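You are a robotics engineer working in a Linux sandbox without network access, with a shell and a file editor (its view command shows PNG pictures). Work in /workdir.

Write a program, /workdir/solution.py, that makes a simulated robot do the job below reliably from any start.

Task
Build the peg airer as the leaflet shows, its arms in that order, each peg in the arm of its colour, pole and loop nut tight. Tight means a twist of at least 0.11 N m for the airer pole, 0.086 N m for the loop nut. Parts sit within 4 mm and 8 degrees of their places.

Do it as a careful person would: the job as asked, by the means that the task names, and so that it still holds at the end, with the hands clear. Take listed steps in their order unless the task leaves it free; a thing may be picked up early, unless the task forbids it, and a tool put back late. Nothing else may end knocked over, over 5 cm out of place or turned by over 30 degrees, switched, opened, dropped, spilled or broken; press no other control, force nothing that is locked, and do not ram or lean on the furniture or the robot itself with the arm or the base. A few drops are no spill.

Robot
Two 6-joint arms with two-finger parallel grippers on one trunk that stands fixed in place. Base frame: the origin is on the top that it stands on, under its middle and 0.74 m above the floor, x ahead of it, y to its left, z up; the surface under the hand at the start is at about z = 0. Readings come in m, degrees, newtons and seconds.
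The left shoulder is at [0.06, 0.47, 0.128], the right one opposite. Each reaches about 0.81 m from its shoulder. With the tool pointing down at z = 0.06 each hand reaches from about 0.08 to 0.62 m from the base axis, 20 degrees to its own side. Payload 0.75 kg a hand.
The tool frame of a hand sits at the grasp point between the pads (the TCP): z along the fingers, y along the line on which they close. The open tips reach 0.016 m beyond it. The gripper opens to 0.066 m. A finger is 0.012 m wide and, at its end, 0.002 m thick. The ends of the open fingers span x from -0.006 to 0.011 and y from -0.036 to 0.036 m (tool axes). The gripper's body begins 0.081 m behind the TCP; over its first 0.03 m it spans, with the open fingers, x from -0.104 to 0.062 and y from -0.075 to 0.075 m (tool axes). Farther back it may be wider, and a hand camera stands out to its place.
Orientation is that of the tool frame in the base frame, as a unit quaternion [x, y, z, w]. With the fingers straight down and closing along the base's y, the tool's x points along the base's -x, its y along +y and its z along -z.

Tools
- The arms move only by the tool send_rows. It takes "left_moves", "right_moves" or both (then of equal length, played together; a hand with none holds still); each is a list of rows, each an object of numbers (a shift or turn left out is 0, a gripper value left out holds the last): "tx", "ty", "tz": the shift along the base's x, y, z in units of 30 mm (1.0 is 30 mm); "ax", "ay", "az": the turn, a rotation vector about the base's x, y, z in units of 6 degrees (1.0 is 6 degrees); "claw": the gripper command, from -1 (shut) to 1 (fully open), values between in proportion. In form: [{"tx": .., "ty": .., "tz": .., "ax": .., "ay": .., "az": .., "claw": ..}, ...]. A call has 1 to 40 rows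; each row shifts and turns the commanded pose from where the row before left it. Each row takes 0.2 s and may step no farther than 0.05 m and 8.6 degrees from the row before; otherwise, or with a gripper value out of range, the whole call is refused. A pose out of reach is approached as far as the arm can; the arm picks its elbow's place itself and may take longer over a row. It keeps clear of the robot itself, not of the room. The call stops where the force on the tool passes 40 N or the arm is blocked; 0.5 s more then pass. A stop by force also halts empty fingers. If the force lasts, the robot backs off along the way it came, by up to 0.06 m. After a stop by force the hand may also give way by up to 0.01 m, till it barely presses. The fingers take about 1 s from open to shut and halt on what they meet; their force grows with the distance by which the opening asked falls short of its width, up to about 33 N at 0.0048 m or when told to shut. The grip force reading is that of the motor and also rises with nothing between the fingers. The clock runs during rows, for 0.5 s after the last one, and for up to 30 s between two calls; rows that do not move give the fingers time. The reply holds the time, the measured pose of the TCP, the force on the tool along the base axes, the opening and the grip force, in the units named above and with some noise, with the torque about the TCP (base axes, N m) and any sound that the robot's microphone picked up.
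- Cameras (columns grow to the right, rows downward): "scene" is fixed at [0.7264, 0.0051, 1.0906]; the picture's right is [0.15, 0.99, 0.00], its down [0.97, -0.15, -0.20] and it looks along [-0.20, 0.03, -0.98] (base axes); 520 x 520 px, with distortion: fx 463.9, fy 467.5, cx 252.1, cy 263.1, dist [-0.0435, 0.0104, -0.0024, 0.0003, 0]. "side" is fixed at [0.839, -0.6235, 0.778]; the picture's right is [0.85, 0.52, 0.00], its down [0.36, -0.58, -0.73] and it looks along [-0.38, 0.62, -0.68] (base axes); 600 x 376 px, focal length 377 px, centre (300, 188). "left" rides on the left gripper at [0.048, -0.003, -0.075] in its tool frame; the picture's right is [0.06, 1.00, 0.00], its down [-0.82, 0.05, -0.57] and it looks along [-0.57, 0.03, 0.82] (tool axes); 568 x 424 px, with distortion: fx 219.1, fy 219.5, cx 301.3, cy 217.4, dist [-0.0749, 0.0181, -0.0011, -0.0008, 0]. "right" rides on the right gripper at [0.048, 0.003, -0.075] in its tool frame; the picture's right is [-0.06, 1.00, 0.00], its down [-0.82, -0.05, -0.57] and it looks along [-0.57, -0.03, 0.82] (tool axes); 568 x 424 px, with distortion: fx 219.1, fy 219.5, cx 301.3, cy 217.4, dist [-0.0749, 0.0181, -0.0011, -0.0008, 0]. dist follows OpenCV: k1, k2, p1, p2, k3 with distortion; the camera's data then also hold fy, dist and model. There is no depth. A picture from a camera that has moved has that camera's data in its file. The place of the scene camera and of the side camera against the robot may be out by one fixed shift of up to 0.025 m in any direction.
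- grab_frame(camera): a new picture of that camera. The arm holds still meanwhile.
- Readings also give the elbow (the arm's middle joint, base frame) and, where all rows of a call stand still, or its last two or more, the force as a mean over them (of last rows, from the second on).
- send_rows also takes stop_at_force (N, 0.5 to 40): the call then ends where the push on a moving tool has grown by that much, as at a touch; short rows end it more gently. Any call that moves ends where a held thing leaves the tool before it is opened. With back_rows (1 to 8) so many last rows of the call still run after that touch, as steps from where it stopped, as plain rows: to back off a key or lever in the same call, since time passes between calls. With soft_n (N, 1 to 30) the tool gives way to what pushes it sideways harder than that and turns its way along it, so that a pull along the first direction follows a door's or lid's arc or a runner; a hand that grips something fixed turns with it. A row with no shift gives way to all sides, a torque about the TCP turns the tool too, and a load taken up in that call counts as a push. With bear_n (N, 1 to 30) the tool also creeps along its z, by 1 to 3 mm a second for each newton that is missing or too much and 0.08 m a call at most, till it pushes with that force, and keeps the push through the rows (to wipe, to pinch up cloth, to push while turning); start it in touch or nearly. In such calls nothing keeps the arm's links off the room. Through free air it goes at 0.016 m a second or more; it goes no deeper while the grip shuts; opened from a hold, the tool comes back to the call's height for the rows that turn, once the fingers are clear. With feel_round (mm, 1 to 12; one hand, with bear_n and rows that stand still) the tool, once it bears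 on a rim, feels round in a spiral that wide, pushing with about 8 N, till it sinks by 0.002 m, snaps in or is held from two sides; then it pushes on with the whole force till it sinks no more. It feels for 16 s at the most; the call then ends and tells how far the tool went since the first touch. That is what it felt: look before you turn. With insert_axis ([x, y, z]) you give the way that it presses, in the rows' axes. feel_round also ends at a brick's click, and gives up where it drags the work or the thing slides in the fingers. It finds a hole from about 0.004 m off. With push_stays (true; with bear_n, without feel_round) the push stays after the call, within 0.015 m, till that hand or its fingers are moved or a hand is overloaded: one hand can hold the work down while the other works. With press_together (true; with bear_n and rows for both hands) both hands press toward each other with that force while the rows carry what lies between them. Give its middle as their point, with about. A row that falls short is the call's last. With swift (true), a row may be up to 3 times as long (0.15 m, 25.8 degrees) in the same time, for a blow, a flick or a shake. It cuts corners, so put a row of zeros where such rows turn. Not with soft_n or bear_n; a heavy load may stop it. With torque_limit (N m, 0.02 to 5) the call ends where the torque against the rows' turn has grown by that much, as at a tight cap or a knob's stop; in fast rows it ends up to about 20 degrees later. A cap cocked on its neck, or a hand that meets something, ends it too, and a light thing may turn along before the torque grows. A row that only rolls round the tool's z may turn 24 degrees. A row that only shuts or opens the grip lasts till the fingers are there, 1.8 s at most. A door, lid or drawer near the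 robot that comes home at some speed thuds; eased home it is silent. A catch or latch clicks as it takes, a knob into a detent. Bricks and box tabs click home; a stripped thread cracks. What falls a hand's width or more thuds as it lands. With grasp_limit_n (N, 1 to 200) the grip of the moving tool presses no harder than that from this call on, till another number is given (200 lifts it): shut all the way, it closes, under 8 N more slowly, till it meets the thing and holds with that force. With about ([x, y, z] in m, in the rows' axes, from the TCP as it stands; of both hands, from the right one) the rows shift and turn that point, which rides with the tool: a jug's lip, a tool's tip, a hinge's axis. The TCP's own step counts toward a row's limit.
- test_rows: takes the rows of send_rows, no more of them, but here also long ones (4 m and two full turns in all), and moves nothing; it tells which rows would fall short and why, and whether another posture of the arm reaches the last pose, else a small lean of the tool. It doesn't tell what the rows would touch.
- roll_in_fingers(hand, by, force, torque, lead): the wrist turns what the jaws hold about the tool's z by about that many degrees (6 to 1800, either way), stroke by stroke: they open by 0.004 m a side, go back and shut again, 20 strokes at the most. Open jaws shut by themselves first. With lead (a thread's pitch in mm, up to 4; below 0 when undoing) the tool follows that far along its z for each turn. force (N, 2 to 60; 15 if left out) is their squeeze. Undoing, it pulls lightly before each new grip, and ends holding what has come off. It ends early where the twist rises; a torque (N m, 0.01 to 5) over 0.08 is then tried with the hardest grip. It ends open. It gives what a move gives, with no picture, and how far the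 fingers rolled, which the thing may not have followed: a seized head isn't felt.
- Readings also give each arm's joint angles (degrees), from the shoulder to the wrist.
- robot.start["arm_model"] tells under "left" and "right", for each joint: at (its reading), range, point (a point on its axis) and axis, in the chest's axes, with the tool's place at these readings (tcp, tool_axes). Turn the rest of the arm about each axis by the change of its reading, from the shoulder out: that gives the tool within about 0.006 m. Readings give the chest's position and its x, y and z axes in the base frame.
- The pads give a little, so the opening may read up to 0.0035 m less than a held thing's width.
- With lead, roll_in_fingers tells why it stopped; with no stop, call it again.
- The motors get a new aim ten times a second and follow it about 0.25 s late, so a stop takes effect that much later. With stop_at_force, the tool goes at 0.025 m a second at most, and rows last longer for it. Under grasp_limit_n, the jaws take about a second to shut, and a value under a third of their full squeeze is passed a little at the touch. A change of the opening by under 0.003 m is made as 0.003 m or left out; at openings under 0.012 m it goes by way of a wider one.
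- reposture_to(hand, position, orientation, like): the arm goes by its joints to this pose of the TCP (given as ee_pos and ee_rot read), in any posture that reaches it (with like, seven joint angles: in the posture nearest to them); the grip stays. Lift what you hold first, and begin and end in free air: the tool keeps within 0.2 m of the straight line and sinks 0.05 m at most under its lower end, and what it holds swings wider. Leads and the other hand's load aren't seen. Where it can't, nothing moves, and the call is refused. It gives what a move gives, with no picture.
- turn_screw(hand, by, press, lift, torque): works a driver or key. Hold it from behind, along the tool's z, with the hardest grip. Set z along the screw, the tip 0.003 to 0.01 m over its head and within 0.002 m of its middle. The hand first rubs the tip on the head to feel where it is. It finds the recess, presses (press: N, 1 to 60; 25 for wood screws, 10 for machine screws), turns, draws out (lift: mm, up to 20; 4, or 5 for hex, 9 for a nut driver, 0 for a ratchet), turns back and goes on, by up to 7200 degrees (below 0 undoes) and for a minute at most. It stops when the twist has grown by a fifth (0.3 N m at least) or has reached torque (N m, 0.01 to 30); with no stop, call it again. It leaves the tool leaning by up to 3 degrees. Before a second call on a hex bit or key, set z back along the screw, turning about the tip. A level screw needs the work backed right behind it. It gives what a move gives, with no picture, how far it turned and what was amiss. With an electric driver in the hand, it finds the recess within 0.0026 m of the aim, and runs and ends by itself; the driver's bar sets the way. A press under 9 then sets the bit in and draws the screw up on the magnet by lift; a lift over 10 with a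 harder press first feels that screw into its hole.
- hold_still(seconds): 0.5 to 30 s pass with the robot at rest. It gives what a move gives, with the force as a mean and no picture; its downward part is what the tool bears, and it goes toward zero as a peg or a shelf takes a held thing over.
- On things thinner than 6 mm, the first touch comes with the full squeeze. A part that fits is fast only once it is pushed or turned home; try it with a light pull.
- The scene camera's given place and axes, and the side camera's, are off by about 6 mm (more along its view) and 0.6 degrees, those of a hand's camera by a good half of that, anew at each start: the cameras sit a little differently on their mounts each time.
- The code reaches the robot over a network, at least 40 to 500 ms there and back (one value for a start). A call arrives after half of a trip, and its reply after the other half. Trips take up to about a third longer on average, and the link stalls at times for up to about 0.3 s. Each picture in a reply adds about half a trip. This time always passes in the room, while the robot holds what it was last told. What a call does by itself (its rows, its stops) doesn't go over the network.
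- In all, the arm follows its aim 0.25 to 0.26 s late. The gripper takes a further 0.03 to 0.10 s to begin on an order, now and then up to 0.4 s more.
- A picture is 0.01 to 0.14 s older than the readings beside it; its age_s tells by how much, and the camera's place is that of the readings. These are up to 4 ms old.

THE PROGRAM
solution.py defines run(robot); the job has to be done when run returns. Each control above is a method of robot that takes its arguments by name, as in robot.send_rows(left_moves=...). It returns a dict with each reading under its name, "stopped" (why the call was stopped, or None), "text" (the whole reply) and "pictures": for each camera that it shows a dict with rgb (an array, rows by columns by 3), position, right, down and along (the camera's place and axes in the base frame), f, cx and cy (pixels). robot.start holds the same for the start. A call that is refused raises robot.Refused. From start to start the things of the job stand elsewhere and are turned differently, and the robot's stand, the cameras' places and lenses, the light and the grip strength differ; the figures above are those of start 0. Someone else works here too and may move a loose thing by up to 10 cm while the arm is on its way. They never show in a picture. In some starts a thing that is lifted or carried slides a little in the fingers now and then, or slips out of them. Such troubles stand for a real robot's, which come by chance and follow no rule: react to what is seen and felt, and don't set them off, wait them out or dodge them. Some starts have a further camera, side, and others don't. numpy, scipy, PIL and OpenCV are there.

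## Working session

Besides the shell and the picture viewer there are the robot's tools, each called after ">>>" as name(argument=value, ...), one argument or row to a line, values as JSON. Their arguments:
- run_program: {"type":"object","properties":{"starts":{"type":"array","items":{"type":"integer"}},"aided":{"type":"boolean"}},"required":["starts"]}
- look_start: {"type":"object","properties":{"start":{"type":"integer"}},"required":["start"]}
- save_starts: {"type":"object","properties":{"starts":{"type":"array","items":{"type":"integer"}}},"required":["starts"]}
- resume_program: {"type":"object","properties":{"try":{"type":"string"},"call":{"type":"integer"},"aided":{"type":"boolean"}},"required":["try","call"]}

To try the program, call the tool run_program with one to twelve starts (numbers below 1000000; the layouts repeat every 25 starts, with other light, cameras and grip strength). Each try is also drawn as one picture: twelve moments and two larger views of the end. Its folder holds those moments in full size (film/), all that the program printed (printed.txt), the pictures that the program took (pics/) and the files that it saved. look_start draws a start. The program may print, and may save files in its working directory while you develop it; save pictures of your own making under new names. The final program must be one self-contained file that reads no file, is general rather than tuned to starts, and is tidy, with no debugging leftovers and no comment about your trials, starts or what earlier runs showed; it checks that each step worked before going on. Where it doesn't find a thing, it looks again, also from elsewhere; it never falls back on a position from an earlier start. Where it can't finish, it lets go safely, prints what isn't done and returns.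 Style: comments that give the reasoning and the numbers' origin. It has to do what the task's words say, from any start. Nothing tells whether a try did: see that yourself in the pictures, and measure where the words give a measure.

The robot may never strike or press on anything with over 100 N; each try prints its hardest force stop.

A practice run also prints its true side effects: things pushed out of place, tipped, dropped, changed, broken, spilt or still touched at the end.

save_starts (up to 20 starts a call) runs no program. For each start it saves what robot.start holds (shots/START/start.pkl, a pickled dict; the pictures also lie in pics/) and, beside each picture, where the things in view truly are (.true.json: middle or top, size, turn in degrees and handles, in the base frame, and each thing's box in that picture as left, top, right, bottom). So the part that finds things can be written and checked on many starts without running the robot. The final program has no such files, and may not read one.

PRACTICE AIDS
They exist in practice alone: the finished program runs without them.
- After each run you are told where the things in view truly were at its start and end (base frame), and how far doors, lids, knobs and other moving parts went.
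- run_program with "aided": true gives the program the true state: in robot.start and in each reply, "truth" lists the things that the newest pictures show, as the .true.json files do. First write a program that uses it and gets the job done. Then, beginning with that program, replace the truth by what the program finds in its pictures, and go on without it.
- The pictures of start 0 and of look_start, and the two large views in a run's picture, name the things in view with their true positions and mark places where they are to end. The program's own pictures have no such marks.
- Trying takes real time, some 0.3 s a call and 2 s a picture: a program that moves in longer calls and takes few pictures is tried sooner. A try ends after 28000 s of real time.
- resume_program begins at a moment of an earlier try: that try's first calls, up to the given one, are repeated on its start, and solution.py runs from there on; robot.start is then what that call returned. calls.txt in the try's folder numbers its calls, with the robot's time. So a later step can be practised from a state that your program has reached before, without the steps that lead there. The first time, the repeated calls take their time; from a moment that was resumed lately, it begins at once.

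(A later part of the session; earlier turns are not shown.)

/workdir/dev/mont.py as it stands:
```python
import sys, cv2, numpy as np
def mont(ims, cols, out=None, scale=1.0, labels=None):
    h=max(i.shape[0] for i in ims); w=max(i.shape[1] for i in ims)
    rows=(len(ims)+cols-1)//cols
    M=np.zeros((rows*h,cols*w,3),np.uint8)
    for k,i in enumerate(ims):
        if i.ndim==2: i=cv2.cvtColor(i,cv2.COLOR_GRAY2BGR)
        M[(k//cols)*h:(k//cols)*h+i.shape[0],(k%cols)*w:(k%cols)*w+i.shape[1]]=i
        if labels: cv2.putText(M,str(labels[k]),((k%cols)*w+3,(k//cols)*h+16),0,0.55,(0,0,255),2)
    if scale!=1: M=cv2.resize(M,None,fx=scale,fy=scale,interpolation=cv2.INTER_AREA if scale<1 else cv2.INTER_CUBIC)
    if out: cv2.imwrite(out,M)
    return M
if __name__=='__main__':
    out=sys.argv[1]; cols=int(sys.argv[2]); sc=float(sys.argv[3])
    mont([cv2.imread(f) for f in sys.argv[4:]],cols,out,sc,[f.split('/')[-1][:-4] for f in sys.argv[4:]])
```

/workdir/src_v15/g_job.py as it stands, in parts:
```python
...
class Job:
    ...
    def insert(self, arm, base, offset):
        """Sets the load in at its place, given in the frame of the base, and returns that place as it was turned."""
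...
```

```bash
cd /workdir && cat /tmp/t72.txt; ls runs/053_start666 runs/053_start666/film; ls runs/053_start666/pics | wc -l; cat dev/pics.py; sed -n '300,495p' runs/053_start666/calls.txt | cut -c1-110 | head -20
```

```text
0 121 white nut r1 at [ 527. -167.] h0 d0.79 t439 OK ['direct  16.8 -64 (0.008, False) 0 False']
1 111 white nut r1 at [ 408. -232.] h0.004 d0.78 t229 OK ['direct  17.02 -64 (0.008, False) 0 False']
2 120 red peg r0 at [ 490. -135.] h0 d0.74 t179 OK ['direct  3.48 48 (0.008, False) 0 False']
runs/053_start666:
calls.txt
film
film.png
pics
printed.txt
solution.py

runs/053_start666/film:
00_0s.png
01_29s.png
02_66s.png
03_91s.png
04_155s.png
05_196s.png
06_276s.png
07_341s.png
08_420s.png
09_520s.png
10_745s.png
11_862s.png
154
import sys,glob,pickle; sys.path.insert(0,'/workdir/dev')
from mont import *
def pictures(run):
    "JPEG buffers; index 0,1 = start left,right; picture k at k+1"
    I=[]
    for i in range(len(glob.glob(f'/workdir/runs/{run}/img*.pkl'))): I+=pickle.load(open(f'/workdir/runs/{run}/img{i}.pkl','rb'))
    return I
if __name__=='__main__':
    # run crop(x0,y0,x1,y1 or -) scale cols pics...
    run,crop,sc,cols,*ks=sys.argv[1:]; F=pictures(run)
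    c=[0,0,999,999] if crop=='-' else list(map(int,crop.split(',')))
    mont([cv2.resize(cv2.imdecode(F[int(k)+1],1)[c[1]:c[3],c[0]:c[2]],None,fx=float(sc),fy=float(sc),interpolation=cv2.INTER_CUBIC if float(sc)>1 else cv2.INTER_AREA) for k in ks],int(cols),'/workdir/v/a.png',1,ks)
300 462.8 s send_rows
301 464.6 s send_rows
302 465.6 s send_rows
303 466.6 s send_rows
304 467.7 s send_rows
305 468.7 s send_rows
306 469.9 s send_rows
307 470.9 s send_rows
308 472.7 s send_rows
309 481.4 s send_rows
310 482.2 s send_rows
311 482.3 s grab_frame
312 483.9 s send_rows
313 484.0 s grab_frame
314 485.2 s send_rows
315 486.0 s send_rows
316 486.8 s send_rows
317 487.6 s send_rows
318 488.4 s send_rows
319 489.2 s send_rows
```

View /workdir/runs/053_start666/film.png

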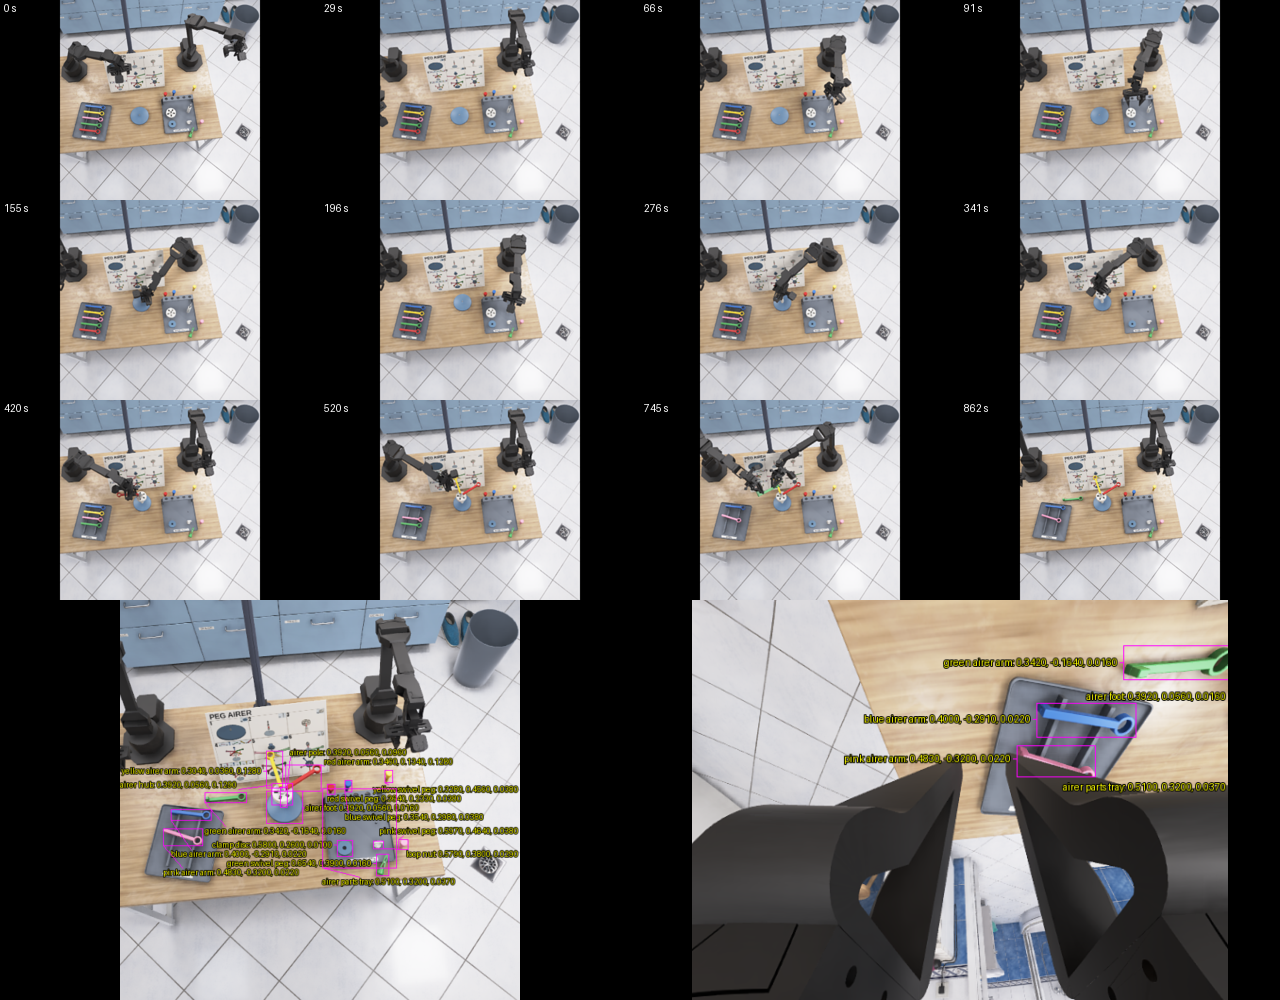

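```bash
cd /workdir && ls runs/053_start666/pics/*.png | sed 's/.*\///' | tail -36 | tr '\n' ' '; grep grab runs/053_start666/calls.txt | tail -32 | awk '{printf "%s:%s ", $1,$2}'; cat dev/mont.py; cat > dev/fp.py <<'EOF'
import sys,glob; sys.path.insert(0,'/workdir/dev')
from mont import *
run,sc,cols,*ks=sys.argv[1:]
F={int(f.split('/')[-1].split('_')[0]):f for f in glob.glob(f'/workdir/runs/{run}/pics/*.png')}
mont([cv2.resize(cv2.imread(F[int(k)]),None,fx=float(sc),fy=float(sc),interpolation=cv2.INTER_CUBIC if float(sc)>1 else cv2.INTER_AREA) for k in ks],int(cols),'/workdir/v/a.png',1,ks)
EOF
```

```text
229_left.png 279_left.png 285_left.png 288_right.png 301_right.png 303_right.png 319_right.png 324_right.png 334_right.png 336_right.png 349_right.png 351_right.png 365_right.png 370_right.png 380_right.png 382_right.png 396_right.png 398_right.png 401_right.png 403_right.png 406_right.png 414_right.png 416_left.png 431_right.png 434_left.png 445_right.png 456_right.png 465_right.png 469_left.png 478_right.png 482_left.png 493_right.png 505_right.png 515_right.png 518_left.png 533_right.png 266:412.4 268:413.9 283:426.5 288:431.7 297:456.4 299:461.3 311:482.3 313:484.0 326:494.4 331:499.7 340:524.4 342:530.2 355:552.8 357:560.2 360:570.9 362:573.4 364:592.5 372:607.3 374:612.5 388:635.8 391:642.1 401:672.1 412:685.5 421:701.0 424:708.9 433:727.9 437:740.1 447:774.3 458:787.6 468:804.3 471:811.2 485:844.9 import sys, cv2, numpy as np
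def mont(ims, cols, out=None, scale=1.0, labels=None):
    h=max(i.shape[0] for i in ims); w=max(i.shape[1] for i in ims)
    rows=(len(ims)+cols-1)//cols
    M=np.zeros((rows*h,cols*w,3),np.uint8)
    for k,i in enumerate(ims):
        if i.ndim==2: i=cv2.cvtColor(i,cv2.COLOR_GRAY2BGR)
        M[(k//cols)*h:(k//cols)*h+i.shape[0],(k%cols)*w:(k%cols)*w+i.shape[1]]=i
        if labels: cv2.putText(M,str(labels[k]),((k%cols)*w+3,(k//cols)*h+16),0,0.55,(0,0,255),2)
    if scale!=1: M=cv2.resize(M,None,fx=scale,fy=scale,interpolation=cv2.INTER_AREA if scale<1 else cv2.INTER_CUBIC)
    if out: cv2.imwrite(out,M)
    return M
if __name__=='__main__':
    out=sys.argv[1]; cols=int(sys.argv[2]); sc=float(sys.argv[3])
    mont([cv2.imread(f) for f in sys.argv[4:]],cols,out,sc,[f.split('/')[-1][:-4] for f in sys.argv[4:]])
```

```bash
cd /workdir && python3 dev/fp.py 053_start666 0.7 4 396 398 401 403 406 414 416 431 434 445 456 465 469 478 482 493 505 515 518 533; sed -n '355,495p' runs/053_start666/calls.txt | awk '{printf "%s:%s%s ", $1,$2,($4=="grab_frame"?"P":"")}'
```

```text
355:552.8P 356:560.1 357:560.2P 358:569.0 359:570.8 360:570.9P 361:573.3 362:573.4P 363:592.4 364:592.5P 365:594.0 366:596.1 367:597.1 368:598.1 369:599.1 370:600.9 371:607.0 372:607.3P 373:612.4 374:612.5P 375:613.8 376:615.6 377:616.6 378:617.6 379:618.6 380:619.6 381:620.6 382:621.8 383:622.8 384:623.8 385:625.5 386:632.3 387:635.7 388:635.8P 389:640.8 390:642.0 391:642.1P 392:643.4 393:645.2 394:646.2 395:647.2 396:648.2 397:649.2 398:651.0 399:667.2 400:672.0 401:672.1P 402:674.1 403:674.9 404:675.8 405:676.7 406:677.5 407:678.5 408:679.5 409:681.3 410:684.0 411:685.4 412:685.5P 413:686.8 414:688.8 415:689.8 416:690.8 417:692.0 418:693.0 419:694.8 420:701.0 421:701.0P 422:707.6 423:708.8 424:708.9P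 425:710.1 426:711.9 427:712.9 428:713.9 429:714.9 430:716.7 431:725.1 432:727.8 433:727.9P 434:737.0 435:738.8 436:740.0 437:740.1P 438:741.4 439:743.2 440:744.2 441:745.2 442:746.2 443:748.2 444:768.1 445:770.0 446:774.2 447:774.3P 448:776.3 449:777.1 450:777.9 451:778.7 452:779.5 453:780.6 454:781.6 455:783.4 456:786.1 457:787.5 458:787.6P 459:789.1 460:791.1 461:792.1 462:793.2 463:794.2 464:795.4 465:796.5 466:798.3 467:804.2 468:804.3P 469:809.8 470:811.0 471:811.2P 472:812.5 473:814.2 474:815.2 475:816.2 476:817.3 477:818.3 478:819.3 479:820.3 480:821.3 481:822.3 482:824.1 483:829.4 484:844.8 485:844.9P 486:846.8 487:847.6 488:848.4 489:849.2 490:850.5 491:851.5 492:853.3 493:858.7 494:860.1 495:861.6 
```

View /workdir/v/a.png

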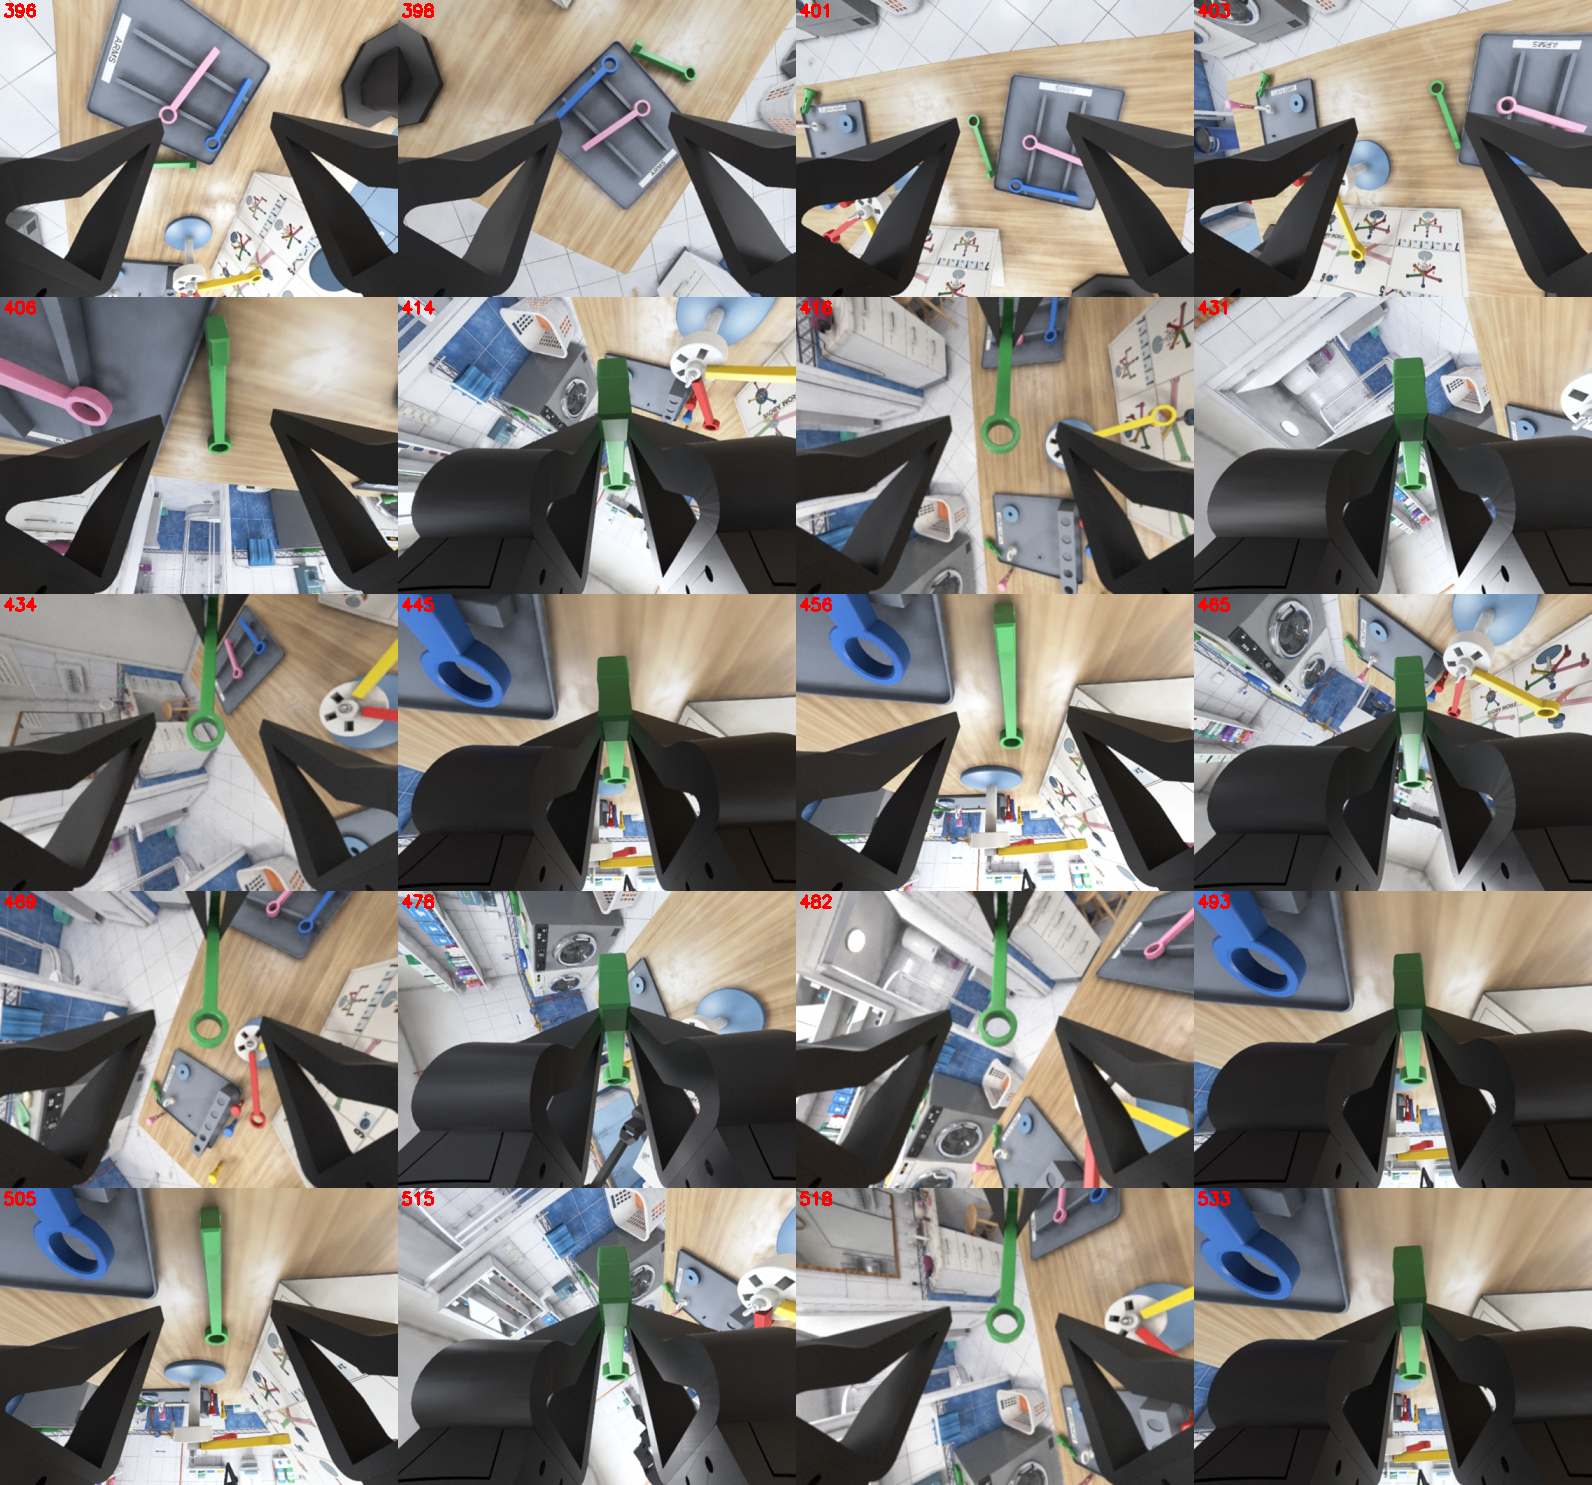

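```bash
cd /workdir && cat dev/hooks.py dev/aid.py; grep -n "def pinch" -A5 src_v12/a_core.py src_v13/a_core.py | grep jaws; grep -l "meet" runs/0[45]*/log.txt; grep -h -A12 "meet" runs/05[0-2]*/log.txt | grep "grip\|meet\|TROUBLE" | cut -c1-150 | head -20;  python3 dev/fp.py 053_start666 1 3 380 382 396; sed -n '338,355p' runs/053_start666/calls.txt | awk '{printf "%s:%s%s ", $1,$2,($4=="send_rows"?"":$4)}'
```

```text
import pickle, traceback, time
np.set_printoptions(precision=4, suppress=True, linewidth=400)
DBG=[]; LOG=[]; REC=[]; ST={'clock':0,'truth':{},'G':np.eye(4),'pic':0}
def note(*a):
    s=' '.join(' '.join(str(np.round(x,1 if isinstance(x,np.ndarray) and abs(x).max()>1 else 2) if isinstance(x,(np.ndarray,float)) else x).split()) for x in a)
    LOG.append(f"{ST['clock']:.0f} c{len(REC)} p{ST['pic']} {s}")
TR=[]
def trace(*a): TR.append(np.round(np.r_[a]/MM,1).tolist())
def traced():
    s=f"{len(TR)} {[t[2] for t in TR[::2]]} {TR[-1:]}"; TR.clear(); return s
def note_fit(bodies,support,fits,pivot,poses,before):
    P = frame(before[0][:3, 3]) if pivot is None else pivot
    note('  refit', 'airer' if len(bodies) > 2 else bodies[0], float(support), [round(f[0]) for f in fits] if len(fits) > 1 else '', fits[0][2] - 5, untwist(inv(P) @ poses[0] @ inv(before[0]) @ P) / np.repeat([MM, DEG], 3))
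MID={'arm':(.068,0,.016),'peg':(0,0,.038),'foot':(0,0,.016),'hub':(0,0,.0185),'disc':(0,0,.006),'nut':(0,0,.025),'pole':(0,0,.076),'parts tray':(0,0,.037),'arm tray':(0,0,.012)}
def true_of(b): return next((t for n,t in ST['truth'].items() if n.endswith(b.kind) and (b.colour not in COLOURS or b.colour in n)),None)
def spy(tag,b):
    if tag=='survey':
        B=[t for t in b.scene.things if t.kind in MID and 'tray' not in t.kind and true_of(t)]
        if B:
            P=np.array([apply(t.T,MID[t.kind]) for t in B])[:,:2]; Q=np.array([true_of(t)['centre'] for t in B])[:,:2]
            ok=norm(P-Q-np.median(P-Q,0))<.02; note('survey wrong',[(str(t),(t.T[:3,3]/MM).round().tolist(),round(t.T[2,2],2),true_of(t)['centre']) for t,o in zip(B,ok) if not o]); P,Q=P[ok],Q[ok]
            p,q=P.mean(0),Q.mean(0); R=rz(np.angle(np.sum(((Q-q)@[1,1j])*np.conj((P-p)@[1,1j])))/DEG); ST['G']=frame(np.r_[q,0]-R@np.r_[p,0],R)
        return
    t=true_of(b)
    if t and t['pic']==ST['pic']: LOG[-1]+=f" | err {((apply(ST['G']@b.T,MID[b.kind])-t['centre'])/MM).round(1).tolist()} tilt {np.arccos(min(b.T[2,2],1))/DEG:.0f}/{t['tilt']}"
def peek(J,pair):
    if 'truth' in J.robot.start:
        out=[]
        for n,p in zip(('right','left'),pair):
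            J.robot.grab_frame(camera=n); SNAP.append(dict(SNAP[-1],by=('peek','')))
            out+=[(t['centre'][2],t['tilt']) if t and t['pic']==ST['pic'] else None for t in (true_of(p),true_of(J.bars[J.pegs.index(p)]))]
        note('    true',*out,true_of(J.foot)['tilt'])
IMG=[]; SNAP=[]
def jpg(rgb): return cv2.imencode('.jpg',np.ascontiguousarray(rgb[:,:,::-1]),[cv2.IMWRITE_JPEG_QUALITY,96,cv2.IMWRITE_JPEG_SAMPLING_FACTOR,cv2.IMWRITE_JPEG_SAMPLING_FACTOR_444])[1]
plain_look=Job.look
def look(J,arm):
    import sys
    v=plain_look(J,arm); f=sys._getframe(1)
    SNAP.append(dict(by=(f.f_code.co_name,f.f_back.f_code.co_name),things=[(t.kind,t.colour,t.T) for t in J.scene.things],built=[str(b) for b in J.built],loose=[str(b) for b in J.loose],load=arm.load and str(arm.load),gripped=arm.gripped,places={str(b):T for b,T in J.places.items()},cal=[a.cal for a in J.arms],G=ST['G']))
    return v
Job.look=look
class Recorder:
    def __init__(s,robot): s.r=robot; s.start=robot.start; s.Refused=robot.Refused; s.first=s.strip(robot.start)
    def strip(s,r): return {**r,'pictures':{c:{k:v for k,v in p.items() if k!='rgb'} for c,p in r.get('pictures',{}).items()}}
    def __getattr__(s,n):
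        def f(**k):
            t0=time.time(); slip=n=='send_rows' and ST.get('slip') and len(list(k.values())[0])>6
            if slip:
                (key,rows),=k.items(); m=int(RNG.integers(1,min(len(rows),13))); ST['slip']=False; note('INJECT slip',m)
                k={key:rows[:m-1]+[dict(rows[m-1],claw=ST['open']),rows[m],{'tx':0.},{'tx':0.},{'claw':-1.}]}
            if n=='send_rows' and ST.get('lift') and len(list(k.values())[0])>6:
                (key,rows),=k.items(); ST['lift']=False; slip=True; note('INJECT lift')
                k={key:[dict(rows[0],claw=-.15),*rows[1:4],{'tx':0.},{'claw':-1.},*rows[4:6]]}
            r=getattr(s.r,n)(**k)
            if slip: r['stopped']='injected'
            r=r; r['wall']=(t0,time.time(),time.process_time()); REC.append((n,k,s.strip(r))); ST['clock']=r.get('clock',ST['clock'])
            if n=='grab_frame':
                ST['pic']+=1; IMG.append(jpg(r['pictures'][k['camera']]['rgb']))
                for t in r.get('truth',()): ST['truth'][t['name']]=dict(t,pic=ST['pic'])
            for key in r:
                if 'sound' in key or 'heard' in key: note('SOUND',r[key])
            if ST['clock']>LIMIT: raise RuntimeError('time limit')
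            return r
        return f
LIMIT=2400; DROPS={}; MODES={}; RNG=np.random.default_rng()
plain_carry=Job.carry
def carry(J,arm,goal,rise):
    todo=DROPS.get(arm.load.kind)
    if todo and todo.pop(0):
        if max(abs(J.arms[arm is J.left].q-PARK)[:3])>25: J.move(J.arms[arm is J.left],PARK,False)
        ST['slip']=True; ST['open']=float(min(1,2*(arm.width+.008)/OPEN-1))
    return plain_carry(J,arm,goal,rise)
Job.carry=carry
plain_withdraw=Job.withdraw
def withdraw(J,arm):
    if arm.load and DROPS.pop('lift '+arm.load.kind,0): ST['lift']=True
    return plain_withdraw(J,arm)
Job.withdraw=withdraw
def scatter(J):
    DROPS.update(pole=[1],hub=[1],disc=[1],nut=[1],arm=[1]*5,peg=[1]*5); J.stand_airer(frame(J.scene.canopy.T[:3,3],rz(265))); foot=J.foot.T
    for b in [J.pole,J.hub,J.nut,J.disc,*J.pegs[:2],*J.bars[:4]]:
        arm=J.right if b.kind=='arm' else J.left; goal=foot@J.places[J.bars[0] if b.kind=='arm' else b]; rise=SEATS[b.kind].clear+HOVER
        try:
            plan=cheapest(J.scene.picks(arm,b,GRIPS[b.kind][0]),J.scene.mounts(arm,b,goal,rise)[0][1])
            if plan[0]<np.inf and J.take(arm,b,plan[1]): J.withdraw(arm); J.carry(arm,goal,rise); arm.load=None; arm.jaws(OPEN)
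        except Trouble as t: note('TROUBLE',t); J.back_off(arm)
    note('SCATTERED')
    for arm in J.arms[::-1]:
        for q in SURVEY*[-arm.sign,1,1,-arm.sign,1,-arm.sign]:
            try: J.move(arm,q); J.look(arm)
            except Trouble: pass
    raise RuntimeError('scattered')
plain_run=run
def run(robot):
    rec=Recorder(robot); feet=[tuple(t['centre'][:2]) for t in robot.start.get('truth',()) if t['name']=='airer foot']
    mode=MODES.get(feet[0] if feet else None,MODES.get('else'))
    if mode=='scatter': Job.clear_spot=scatter
    elif mode: DROPS.update(mode)
    try: plain_run(rec)
    except Exception: note(traceback.format_exc()); print(traceback.format_exc()[-300:])
    open('log.txt','w').write('\n'.join(LOG)+'\n'); pickle.dump((rec.first,REC),open('rec.pkl','wb'))
    IMG[:0]=[jpg(robot.start['pictures'][n]['rgb']) for n in ('left','right')]; pickle.dump(SNAP,open('snap.pkl','wb'))
    for i in range(0,len(IMG),120): pickle.dump(IMG[i:i+120],open(f'img{i//120}.pkl','wb'))
    print([l.split(' ',3)[3] for l in LOG if 'TROUBLE' in l][:4])

import pickle
np.set_printoptions(precision=4, suppress=True, linewidth=200)
DBG=[]; ST={}
def note(*a): print(*[np.round(x,2) if isinstance(x,(np.ndarray,float)) else x for x in a])
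CAL0={'left':[-6.86,-1.55,0.01,0.17,-0.47,-0.33,0.88,-0.68,1.27,-1.1,0.58,-0.1,1.87,-1.36,-0.08,0.08,0.08],'right':[-2.08,2.07,-0.33,-0.11,-0.23,1.43,0.17,-0.05,-4.28,-0.58,4.66,3.03,0.86,-4.91,-0.03,0.29,0.25]}
def arms(robot,anchor=(1,1)):
    first=robot.hold_still(seconds=0.5); A=[Arm(robot,n,first) for n in ('left','right')]
    for a,k in zip(A,anchor):
        a.cal=np.array(CAL0[a.name])*np.r_[[MM]*3,[DEG]*8,[MM]*3,[DEG]*3]
        if k: a.anchor()
        else: a.aim=a.q-a.sag
    return A
def truth(robot,cam='side',show=()):
    T={t['name']:t for t in robot.grab_frame(camera=cam)['truth']}
    for n in T:
        if any(s in n for s in show): print('  T',n,T[n]['centre'],T[n]['yaw'],T[n]['tilt'],T[n]['foot_top_z'])
    return T
def say(a,tag=''):
    r=a.reply; n=a.name
    note(tag,n[0],r['clock'],a.tool()[:3,3]/MM,'F',r[n+'_ft_force'],r[n+'_moment'],'w',round(a.width*1e3,1),'g',r[n+'_grasp_force'],{k:v for k,v in r.items() if not k.startswith(('left','right','chest','text','pictures','truth','clock','stops so','stopped in')) and v})
def at(a,p,lean=0,roll=0,heading=None):
    p=np.array(p,float); return frame(p,pointing(bearing(p-a.shoulder) if heading is None else heading,lean,roll))
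def goto(a,T): a.swing(a.joints(T))
def lookat(a,target,dist,heading,elev):
    "camera ray to target at elev degrees below horizontal, 15 deg above the camera axis"
    lean=90-elev-25
    R=pointing(heading,lean); d=rz(heading)@np.array([np.cos(elev*DEG),0,-np.sin(elev*DEG)])
    return frame(np.array(target)-d*dist-R@[0.048,0,-0.075],R)
DBG=[]

TR=[]
def trace(*a): TR.append(np.round(np.r_[a]/MM,1).tolist())
def traced():
    s=f"{len(TR)} {[t[2] for t in TR[::2]]} {TR[-1:]}"; TR.clear(); return s
def note_fit(bodies,support,fits,pivot,poses,before):
    P = frame(before[0][:3, 3]) if pivot is None else pivot
    note('  refit', 'airer' if len(bodies) > 2 else bodies[0], float(support), [round(f[0]) for f in fits] if len(fits) > 1 else '', fits[0][2] - 5, untwist(inv(P) @ poses[0] @ inv(before[0]) @ P) / np.repeat([MM, DEG], 3))
src_v12/a_core.py-443-        if not -4.5 * MM < self.jaws(0) - width < 3.5 * MM:
src_v13/a_core.py-443-        if not -4.5 * MM < self.jaws(0) - width < 3.5 * MM:
runs/049_start109/log.txt
runs/049_start117/log.txt
runs/049_start418/log.txt
runs/049_start508/log.txt
runs/051_start616/log.txt
runs/052_start627/log.txt
517 c311 p52 meet right 1.35 [41. 22.7 52.9 34.8 59.9 0.4] -16 100.0
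541 c321 p54 grip yellow arm 10.8
545 c324 p54 meet left 5.06 [-37.4 24.7 56.4 -57.2 65.1 58.5] -30 13.0
572 c333 p56 grip yellow arm 10.8
889 c467 p74 meet right 2.2 [ 58.1 10.4 75. -34.5 42.9 -60.3] 40 100.0
906 c474 p76 grip pink arm 11.5
911 c477 p76 meet left 2.81 [ -38.2 16.7 67. -53.3 55.9 -108.1] -22 13.0
939 c485 p78 grip pink arm 10.7
338:522.7 339:524.3 340:524.4grab_frame 341:530.1 342:530.2grab_frame 343:531.6 344:533.4 345:534.5 346:535.7 347:536.7 348:538.3 349:543.0 350:543.8reposture_to 351:544.6reposture_to 352:545.5 353:551.1 354:552.7 355:552.8grab_frame 
```

View /workdir/v/a.png

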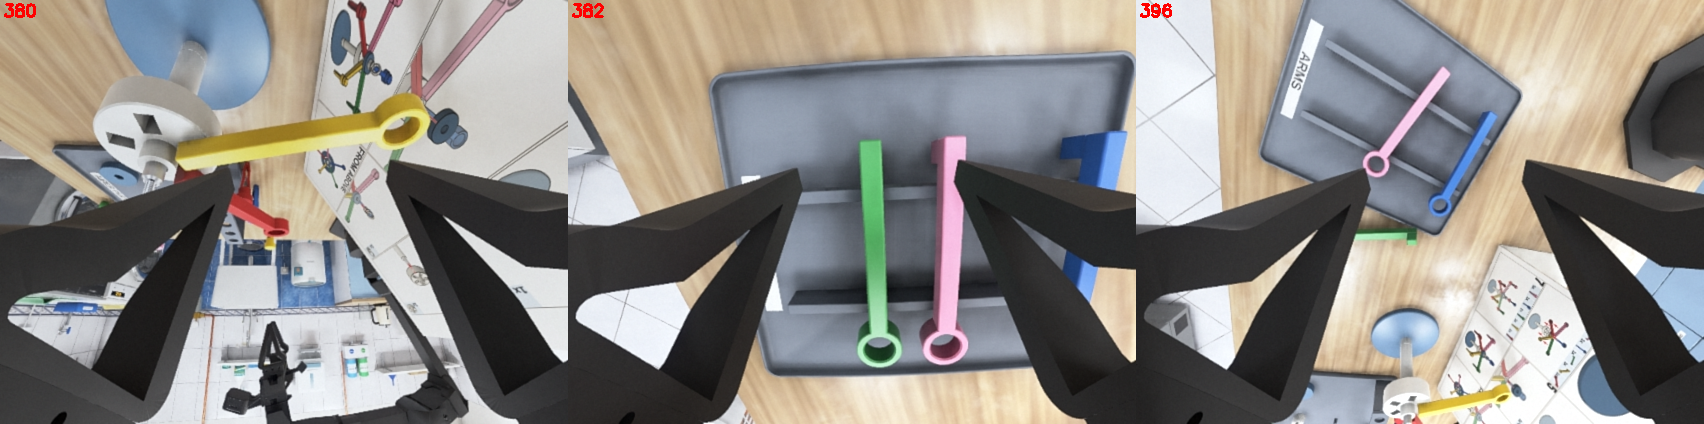

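```bash
cd /workdir && cat > solution.py <<'EOF'
def run(robot):
    s=robot.start
    print({k:v for k,v in s.items() if 'width' in k or 'force' in k or 'ee_' in k or 'angles' in k})
    for c in ('left','right','scene'):
        r=robot.grab_frame(camera=c)
        print([t for t in r.get('truth',()) if 'green airer' in t['name']])
EOF
grep -A14 "meet right" runs/049_start109/log.txt runs/049_start117/log.txt runs/049_start418/log.txt runs/049_start508/log.txt runs/051_start616/log.txt runs/052_start627/log.txt | grep "meet right\|refit\|grip\|TROUBLE" | sed 's/runs\///; s/\/log.txt//' | cut -c1-170 | head -60
```

```text
049_start109:580 c308 p52 meet right 2.21 [ 66.8 18.7 64.7 -65.3 66.5 -71.5] -24 100.0
049_start109-589 c310 p53 refit red arm 0.8 [56, 52, 46] 89 [-0.51 0.23 0.16 0.16 0.93 -0.4 ] | err [1.6, -0.4, -2.3] tilt 128/128
049_start109-595 c312 p54 refit red arm 0.84  97 [-0.7 3.7 4.9 0.1 -0.3 1.1] | err [-0.5, 2.6, 2.2] tilt 128/128
049_start109-601 c316 p54 grip red arm 10.9
049_start109-626 c322 p55 refit red arm 0.91  50 [-0. 0.3 1.3 0.2 -1. -0.4] | err [0.5, 1.0, -0.1] tilt 89/91
049_start109-632 c324 p56 refit red arm 0.85  104 [ 1. 0.4 0.6 -0. -2. -0. ] | err [-0.2, -1.5, 1.1] tilt 91/91
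049_start109-636 c327 p56 grip red arm 10.9
049_start109-656 c333 p57 refit red arm 0.8  61 [ 0.63 0.43 0.66 0.07 0.81 -0.01] | err [1.2, -0.8, -0.2] tilt 1/1
049_start109-656 c333 p57 refit white hub 0.94  84 [ 0.77 0.29 -0. -0. 0. -0. ] | err [1.4, -0.8, -0.6] tilt 0/0
049_start109-657 c335 p58 refit red arm 0.79 [40, 17, 4] 63 [0.64 0.42 0.63 0.1 0.83 0. ] | err [1.0, -1.1, -0.1] tilt 0/0
049_start109-657 c335 p58 refit white hub 0.97  167 [ 0.76 0.2 -0.03 -0.01 0. -0.01] | err [1.4, -0.9, -0.6] tilt 0/0
049_start109:784 c397 p67 meet right 1.15 [42.4 13.7 69.5 21.4 44.9 46.3] 16 100.0
049_start109-791 c399 p68 refit yellow arm 0.84  32 [ 0.1 0.6 1.3 0. -1.1 0.1] | err [-0.3, 1.4, -0.2] tilt 147/147
049_start109-796 c401 p69 refit yellow arm 0.85  121 [ 1.4 1.8 3.2 0.1 -0.7 1.5] | err [-1.8, 3.0, 2.3] tilt 147/147
049_start109-802 c405 p69 grip yellow arm 10.9
049_start109-820 c411 p70 refit yellow arm 0.82  109 [ 0.8 0.2 1. -0.3 0.1 0. ] | err [-0.8, 1.4, 2.1] tilt 90/91
049_start109-825 c413 p71 refit yellow arm 0.82  109 [-1.5 -0. 0.5 0.8 -1.5 -0.1] | err [-0.5, -0.6, 0.9] tilt 91/91
049_start109-830 c416 p71 grip yellow arm 10.9
049_start109-850 c422 p72 refit yellow arm 0.88  46 [ 0.17 0.34 -0.06 0.16 0.59 -0.12] | err [0.8, -0.7, 0.5] tilt 1/1
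049_start109-850 c422 p72 refit white hub 0.88  72 [-0.9 -0.8 -0. -0. -0. -1.8] | err [0.5, -0.9, -0.6] tilt 0/2
049_start109-851 c424 p73 refit yellow arm 0.88  46 [ 0.07 0.34 -0.04 0.16 0.46 -0.13] | err [1.5, -0.8, -0.9] tilt 0/0
049_start109-851 c424 p73 refit white hub 0.88  142 [-0.8 -1. -0.1 -0. -0. -2. ] | err [0.7, -1.1, -0.6] tilt 0/2
049_start109:972 c482 p82 meet right 1.19 [42.6 13.7 69.7 21.2 44.7 46.5] 16 100.0
049_start109-979 c484 p83 refit green arm 0.83  30 [-0.38 0.36 -0.58 0.09 0.26 -0.21] | err [1.6, 0.6, -1.4] tilt 146/146
049_start109-984 c486 p84 refit green arm 0.8  121 [ 3. 2.5 2.3 0.1 -1. 0.5] | err [-1.9, 1.4, 0.4] tilt 147/146
049_start109-988 c489 p84 grip green arm 10.9
049_start109-1007 c495 p85 refit green arm 0.83  108 [ 0.58 0.26 -0.53 0.01 0.47 0.07] | err [-0.4, 0.8, 1.6] tilt 89/91
049_start109-1012 c497 p86 refit green arm 0.81  105 [-1.5 -0.2 0.5 -0.1 -1.5 -0.1] | err [0.2, -1.1, 0.5] tilt 91/91
049_start109-1019 c502 p86 grip green arm 10.9
049_start109-1039 c508 p87 refit green arm 0.88  46 [-0.2 0.42 -0.09 0.19 -0.03 -0.1 ] | err [1.0, -0.5, -0.0] tilt 1/1
049_start109-1039 c508 p87 refit white hub 0.86  60 [-0.5 -1.1 -0. -0. -0. -1.5] | err [0.5, 0.0, -0.6] tilt 0/1
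049_start109-1040 c510 p88 refit green arm 0.88  46 [-0.25 0.38 -0.1 0.24 0.02 -0.11] | err [0.7, -0.8, -0.7] tilt 1/1
049_start109-1040 c510 p88 refit white hub 0.89  117 [-0.6 -1.1 -0. -0. -0. -1.6] | err [0.4, -0.0, -0.6] tilt 0/1
049_start109:1160 c568 p97 meet right 2.04 [ 46.8 11.1 74.8 5.6 36.6 -119.5] 24 100.0
049_start109-1166 c570 p98 refit blue arm 0.81  91 [ 1.7 0.3 0.3 0.1 -1. -0.5] | err [-0.0, -0.4, -0.4] tilt 146/147
049_start109-1171 c572 p99 refit blue arm 0.77  115 [ 2.1 -0.7 2.1 -0. -0.6 -1.1] | err [-1.6, 1.5, 0.5] tilt 146/147
049_start109-1176 c576 p99 grip blue arm 10.9
049_start109-1196 c582 p100 refit blue arm 0.82  104 [ 0.62 0.24 -0.42 -0.12 0.17 -0.11] | err [-0.6, 0.9, 2.2] tilt 90/91
049_start109-1202 c584 p101 refit blue arm 0.76  105 [-1.4 -0.1 0.6 -0.1 -1. -0.1] | err [-1.0, -0.6, 1.0] tilt 91/91
049_start109-1207 c588 p101 grip blue arm 10.9
049_start109-1227 c594 p102 refit blue arm 0.84  46 [ 0.21 0.38 0.07 0.16 -0.16 -0.03] | err [0.3, -0.5, -0.0] tilt 1/0
049_start109-1227 c594 p102 refit white hub 0.79  52 [ 0.33 -0.04 -0.01 -0. -0. 0.74] | err [0.2, 0.0, -0.6] tilt 0/1
049_start109-1229 c596 p103 refit blue arm 0.9  46 [ 0.25 0.33 0.07 0.18 -0.07 -0.1 ] | err [1.0, -0.6, -0.2] tilt 0/1
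049_start109-1229 c596 p103 refit white hub 0.81  95 [ 0.5 -0.3 -0. -0. -0. 1.2] | err [0.2, -0.2, -0.6] tilt 0/1
049_start117:601 c341 p58 meet right 1.35 [ 61.3 9.8 81. -25.6 43.4 -119. ] -16 100.0
049_start117-612 c344 p59 refit red arm 0.82  29 [-0.1 -0.03 0.02 0.02 0.26 0.04] | err [1.3, 0.6, -1.7] tilt 111/111
049_start117-617 c346 p60 refit red arm 0.87  100 [ 0.9 -2. 2. -0.1 -0.6 -0.4] | err [0.2, 1.1, 0.5] tilt 110/111
049_start117-624 c351 p60 grip red arm 10.6
049_start117-645 c357 p61 refit red arm 0.68 [25, 18, 9] 48 [ 1.1 0.1 0.6 -0. 0.2 0. ] | err [0.6, 1.7, -1.3] tilt 90/91
049_start117-650 c359 p62 refit red arm 0.9  104 [-0.3 -0.5 0.3 -0.1 -2. 0.3] | err [0.8, -0.5, -1.4] tilt 92/91
049_start117-655 c362 p62 grip red arm 10.6
049_start117-674 c368 p63 refit red arm 0.91  48 [-1.1 0.1 -0.8 -0. 1.5 0.2] | err [0.5, 0.4, -0.6] tilt 2/2
049_start117-674 c368 p63 refit white hub 0.86  83 [ 0.27 0.66 -0.04 -0.01 0. 0.03] | err [0.5, 0.2, -0.6] tilt 0/0
049_start117-676 c370 p64 refit red arm 0.85  48 [-1.1 0. -0.8 0. 1.4 0.2] | err [0.9, -0.4, -0.2] tilt 0/1
049_start117-676 c370 p64 refit white hub 0.89  165 [ 0.22 0.68 -0.09 -0.02 -0. 0.02] | err [0.4, 0.2, -0.7] tilt 0/0
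049_start418:515 c286 p51 meet right 1.02 [ 68.5 10.2 77.8 -43. 49.7 -90.1] 0 100.0
049_start418-526 c289 p52 refit red arm 0.89  42 [-0.9 0.3 -1.6 0.2 -0.6 -0.2] | err [0.2, -0.7, -1.2] tilt 119/118
049_start418-531 c291 p53 refit red arm 0.84  89 [ 0.3 -0.9 1.3 -0.4 -0.6 1.2] | err [-0.1, -0.6, 0.6] tilt 119/118
049_start418-537 c295 p53 grip red arm 10.7
049_start418-558 c301 p54 refit red arm 0.71 [24, 18, 15] 43 [ 0.8 0.2 1.2 -0. -1.9 0.3] | err [0.2, -3.0, 0.3] tilt 89/91
```

>>> resume_program(
  try="053_start666",
  call=398,
  aided=true,
)

```text
start 666: the program ran to its end; ended at 652 s after 3 calls; force stops 0; side effects: airer arm2 is still touched; picture: runs/054_start666/film.png
truly, at the start (base frame, m): airer foot middle [0.492, 0.029, 0.016], turned 120.0 degrees; airer hub middle [0.498, 0.26, 0.023], turned 90.0 degrees; red airer arm middle [0.576, -0.33, 0.022], turned 77.0 degrees; red swivel peg middle [0.364, 0.233, 0.038], turned -15.0 degrees; yellow airer arm middle [0.444, -0.3, 0.022], turned 77.0 degrees; yellow swivel peg middle [0.328, 0.456, 0.038], turned 47.0 degrees; green airer arm middle [0.532, -0.32, 0.022], turned 77.0 degrees; green swivel peg middle [0.654, 0.39, 0.016], turned 61.0 degrees; blue airer arm middle [0.4, -0.291, 0.022], turned 77.0 degrees; blue swivel peg middle [0.354, 0.298, 0.038], turned 57.0 degrees; pink airer arm middle [0.488, -0.31, 0.022], turned 77.0 degrees; pink swivel peg middle [0.597, 0.464, 0.038], turned 151.0 degrees; clamp disc middle [0.58, 0.26, 0.01], turned 90.0 degrees; airer pole middle [0.495, 0.39, 0.08], turned 90.0 degrees; loop nut middle [0.58, 0.38, 0.029], turned 90.0 degrees; airer leaflet middle [0.18, 0.029, 0.133], turned 92.0 degrees
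truly, at the end (base frame, m): airer foot middle [0.392, 0.056, 0.016], turned 116.0 degrees; airer hub middle [0.392, 0.056, 0.129], turned -77.0 degrees; red airer arm middle [0.346, 0.134, 0.128], turned 121.0 degrees; red swivel peg middle [0.364, 0.233, 0.038], turned -15.0 degrees; yellow airer arm middle [0.304, 0.036, 0.128], turned -167.0 degrees; yellow swivel peg middle [0.328, 0.456, 0.038], turned 47.0 degrees; green airer arm middle [0.409, -0.012, 0.32], turned 59.0 degrees; green swivel peg middle [0.654, 0.39, 0.016], turned 61.0 degrees; blue airer arm middle [0.4, -0.291, 0.022], turned 77.0 degrees; blue swivel peg middle [0.354, 0.298, 0.038], turned 57.0 degrees; pink airer arm middle [0.483, -0.32, 0.022], turned 67.0 degrees; pink swivel peg middle [0.597, 0.464, 0.038], turned 151.0 degrees; clamp disc middle [0.58, 0.26, 0.01], turned 90.0 degrees; airer pole middle [0.392, 0.056, 0.096], turned 125.0 degrees; loop nut middle [0.579, 0.38, 0.029], turned 90.0 degrees; airer leaflet middle [0.18, 0.029, 0.133], turned 92.0 degrees
{'left_ee_pos': [0.4186, 0.0628, 0.3561], 'left_ee_rot': [-0.137, 0.869, -0.475, 0.031], 'left_ft_force': [10.3, -7.2, 3.3], 'left_mean force': [10.93, -8.89, 5.19], 'left_gripper_width': 0.0353, 'left_grasp_force': 0.1, 'left_joint angles': [37.1, 9.6, 0.0, 70.6, 39.9, 57.6, 46.3], 'right_ee_pos': [0.3814, -0.0336, 0.3186], 'right_ee_rot': [-0.448, 0.665, -0.291, 0.522], 'right_ft_force': [0.9, -1.5, 1.9], 'right_mean force': [0.67, -0.65, 2.78], 'right_gripper_width': 0.0108, 'right_grasp_force': 33.0, 'right_joint angles': [72.7, 16.2, 0.0, 78.3, -73.8, 67.6, 24.8]}
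[{'name': 'green airer arm', 'centre': [0.409, -0.012, 0.32], 'size': [0.149, 0.029, 0.032], 'yaw': 59.0, 'tilt': 120, 'foot_top_z': [0.28, 0.359]}]
[{'name': 'green airer arm', 'centre': [0.409, -0.012, 0.32], 'size': [0.149, 0.029, 0.032], 'yaw': 59.0, 'tilt': 120, 'foot_top_z': [0.28, 0.359]}]
[{'name': 'green airer arm', 'centre': [0.409, -0.012, 0.32], 'size': [0.149, 0.029, 0.032], 'yaw': 59.0, 'tilt': 120, 'foot_top_z': [0.28, 0.359]}]
```

```bash
cd /workdir && cp /tmp/final_v15.py solution.py && ls runs/054_start666/pics/*.png && python3 dev/mont.py v/a.png 3 1 $(ls runs/054_start666/pics/*.png | tail -3); grep -n "'arm'" -A4 src/d_shapes.py | head -20; grep -n "def fit" -A48 src/e_find.py src/d_shapes.py | cut -d- -f3- | head -70
```

```text
runs/054_start666/pics/443_left.png
runs/054_start666/pics/444_right.png
runs/054_start666/pics/445_scene.png
133:    'arm': ([Block((-6.5, -5.75, 18), (115, 5.75, 32)), Block((-6.5, -4.5, 0), (6.5, 4.5, 18)),
134-             Round(14.6, 18, 32, bore=10.2, x=127.5)], []),
135-    'disc': ([Round(26.3, 0, 12)], []),
136-    'nut': ([Round(13, 0, 14), Loop(14.6, 3.6, 31)], []),
137-    'peg': ([Round(13, 64.3, 74), Round(13, 74, 76, top=11), Round(9, 50.5, 64.3), Clip(6.5, 14, 50.5, top=7),
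src/d_shapes.py:221:def fit(bodies, views, spread, others=(), pivot=None, reaches=(8, 5, 3, 2)):
    """Moves the bodies, as one, till their outlines lie on edges in the views, looking ever fewer pixels far.

    The spread says how far they may be off along (mm) and about (degrees) the pivot's axes. Returns the support, which
    is the share of outline points that found an edge, and their number; five more are counted as not found, so that a
    scrap of outline proves little.
    """
    starts = [body.T for body in bodies]
    pivot = frame(starts[0][:3, 3]) if pivot is None else pivot
    spread = np.array(spread) * np.repeat([MM, DEG], 3)
    x, wider = np.zeros(6), collections.Counter()
    for reach in reaches:
        rows, misses, worths = [np.zeros((0, 6))], [[]], [[]]
        for body, view in itertools.product(bodies, views):
            P, along, out, sort = body.outline(view, others)
            if len(P) < 5:
                continue
            uv = view.project(P)
            slope = (view.project(P[:, None] + np.eye(3) * 1e-4) - uv[:, None]) / 1e-4
            normal = unit(np.einsum('ni,nij->nj', along, slope))[:, ::-1] * [-1, 1]
            pull = np.einsum('nij,nj->ni', slope, normal)
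            side = np.sign(np.sum(pull * out, 1))[:, None]
            # What a clip's edges all miss by is its turn, not its place.
            clip, before = sort == Clip, wider[body, view]
            uv += normal * side * clip[:, None] * before
            miss, worth = edge_search(view, uv, normal * side, body.colour, sort == Metal, reach)
            most = 2 * MM * norm(pull).mean()
            wider[body, view] = np.clip(before + (clip * worth) @ miss / (clip @ worth + 0.2), -most, most)
            miss -= clip * (wider[body, view] - before)
            rows.append(side * np.c_[pull @ pivot[:3, :3], np.cross(P - pivot[:3, 3], pull) @ pivot[:3, :3]] * spread)
            misses.append(miss)
            worths.append(worth)
        J, miss, worth = np.concatenate(rows), np.concatenate(misses), np.concatenate(worths)
        # Least squares in units of the spread, reweighted so that stray edges count for little.
        step = np.zeros(6)
        for _ in range(5):
            weight = worth / (1 + ((miss - J @ step) / (reach / 4)) ** 2)
            step = np.linalg.solve(J.T @ (J * weight[:, None]) + 2 * np.eye(6), J.T @ (weight * miss) - 2 * x)
        x += step
        for body, start in zip(bodies, starts):
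            body.T = pivot @ twist(x * spread) @ inv(pivot) @ start
    return np.sum((abs(miss - J @ step) < 1.2) & (worth > 0.08)) / (len(miss) + 5), len(miss) + 5
```

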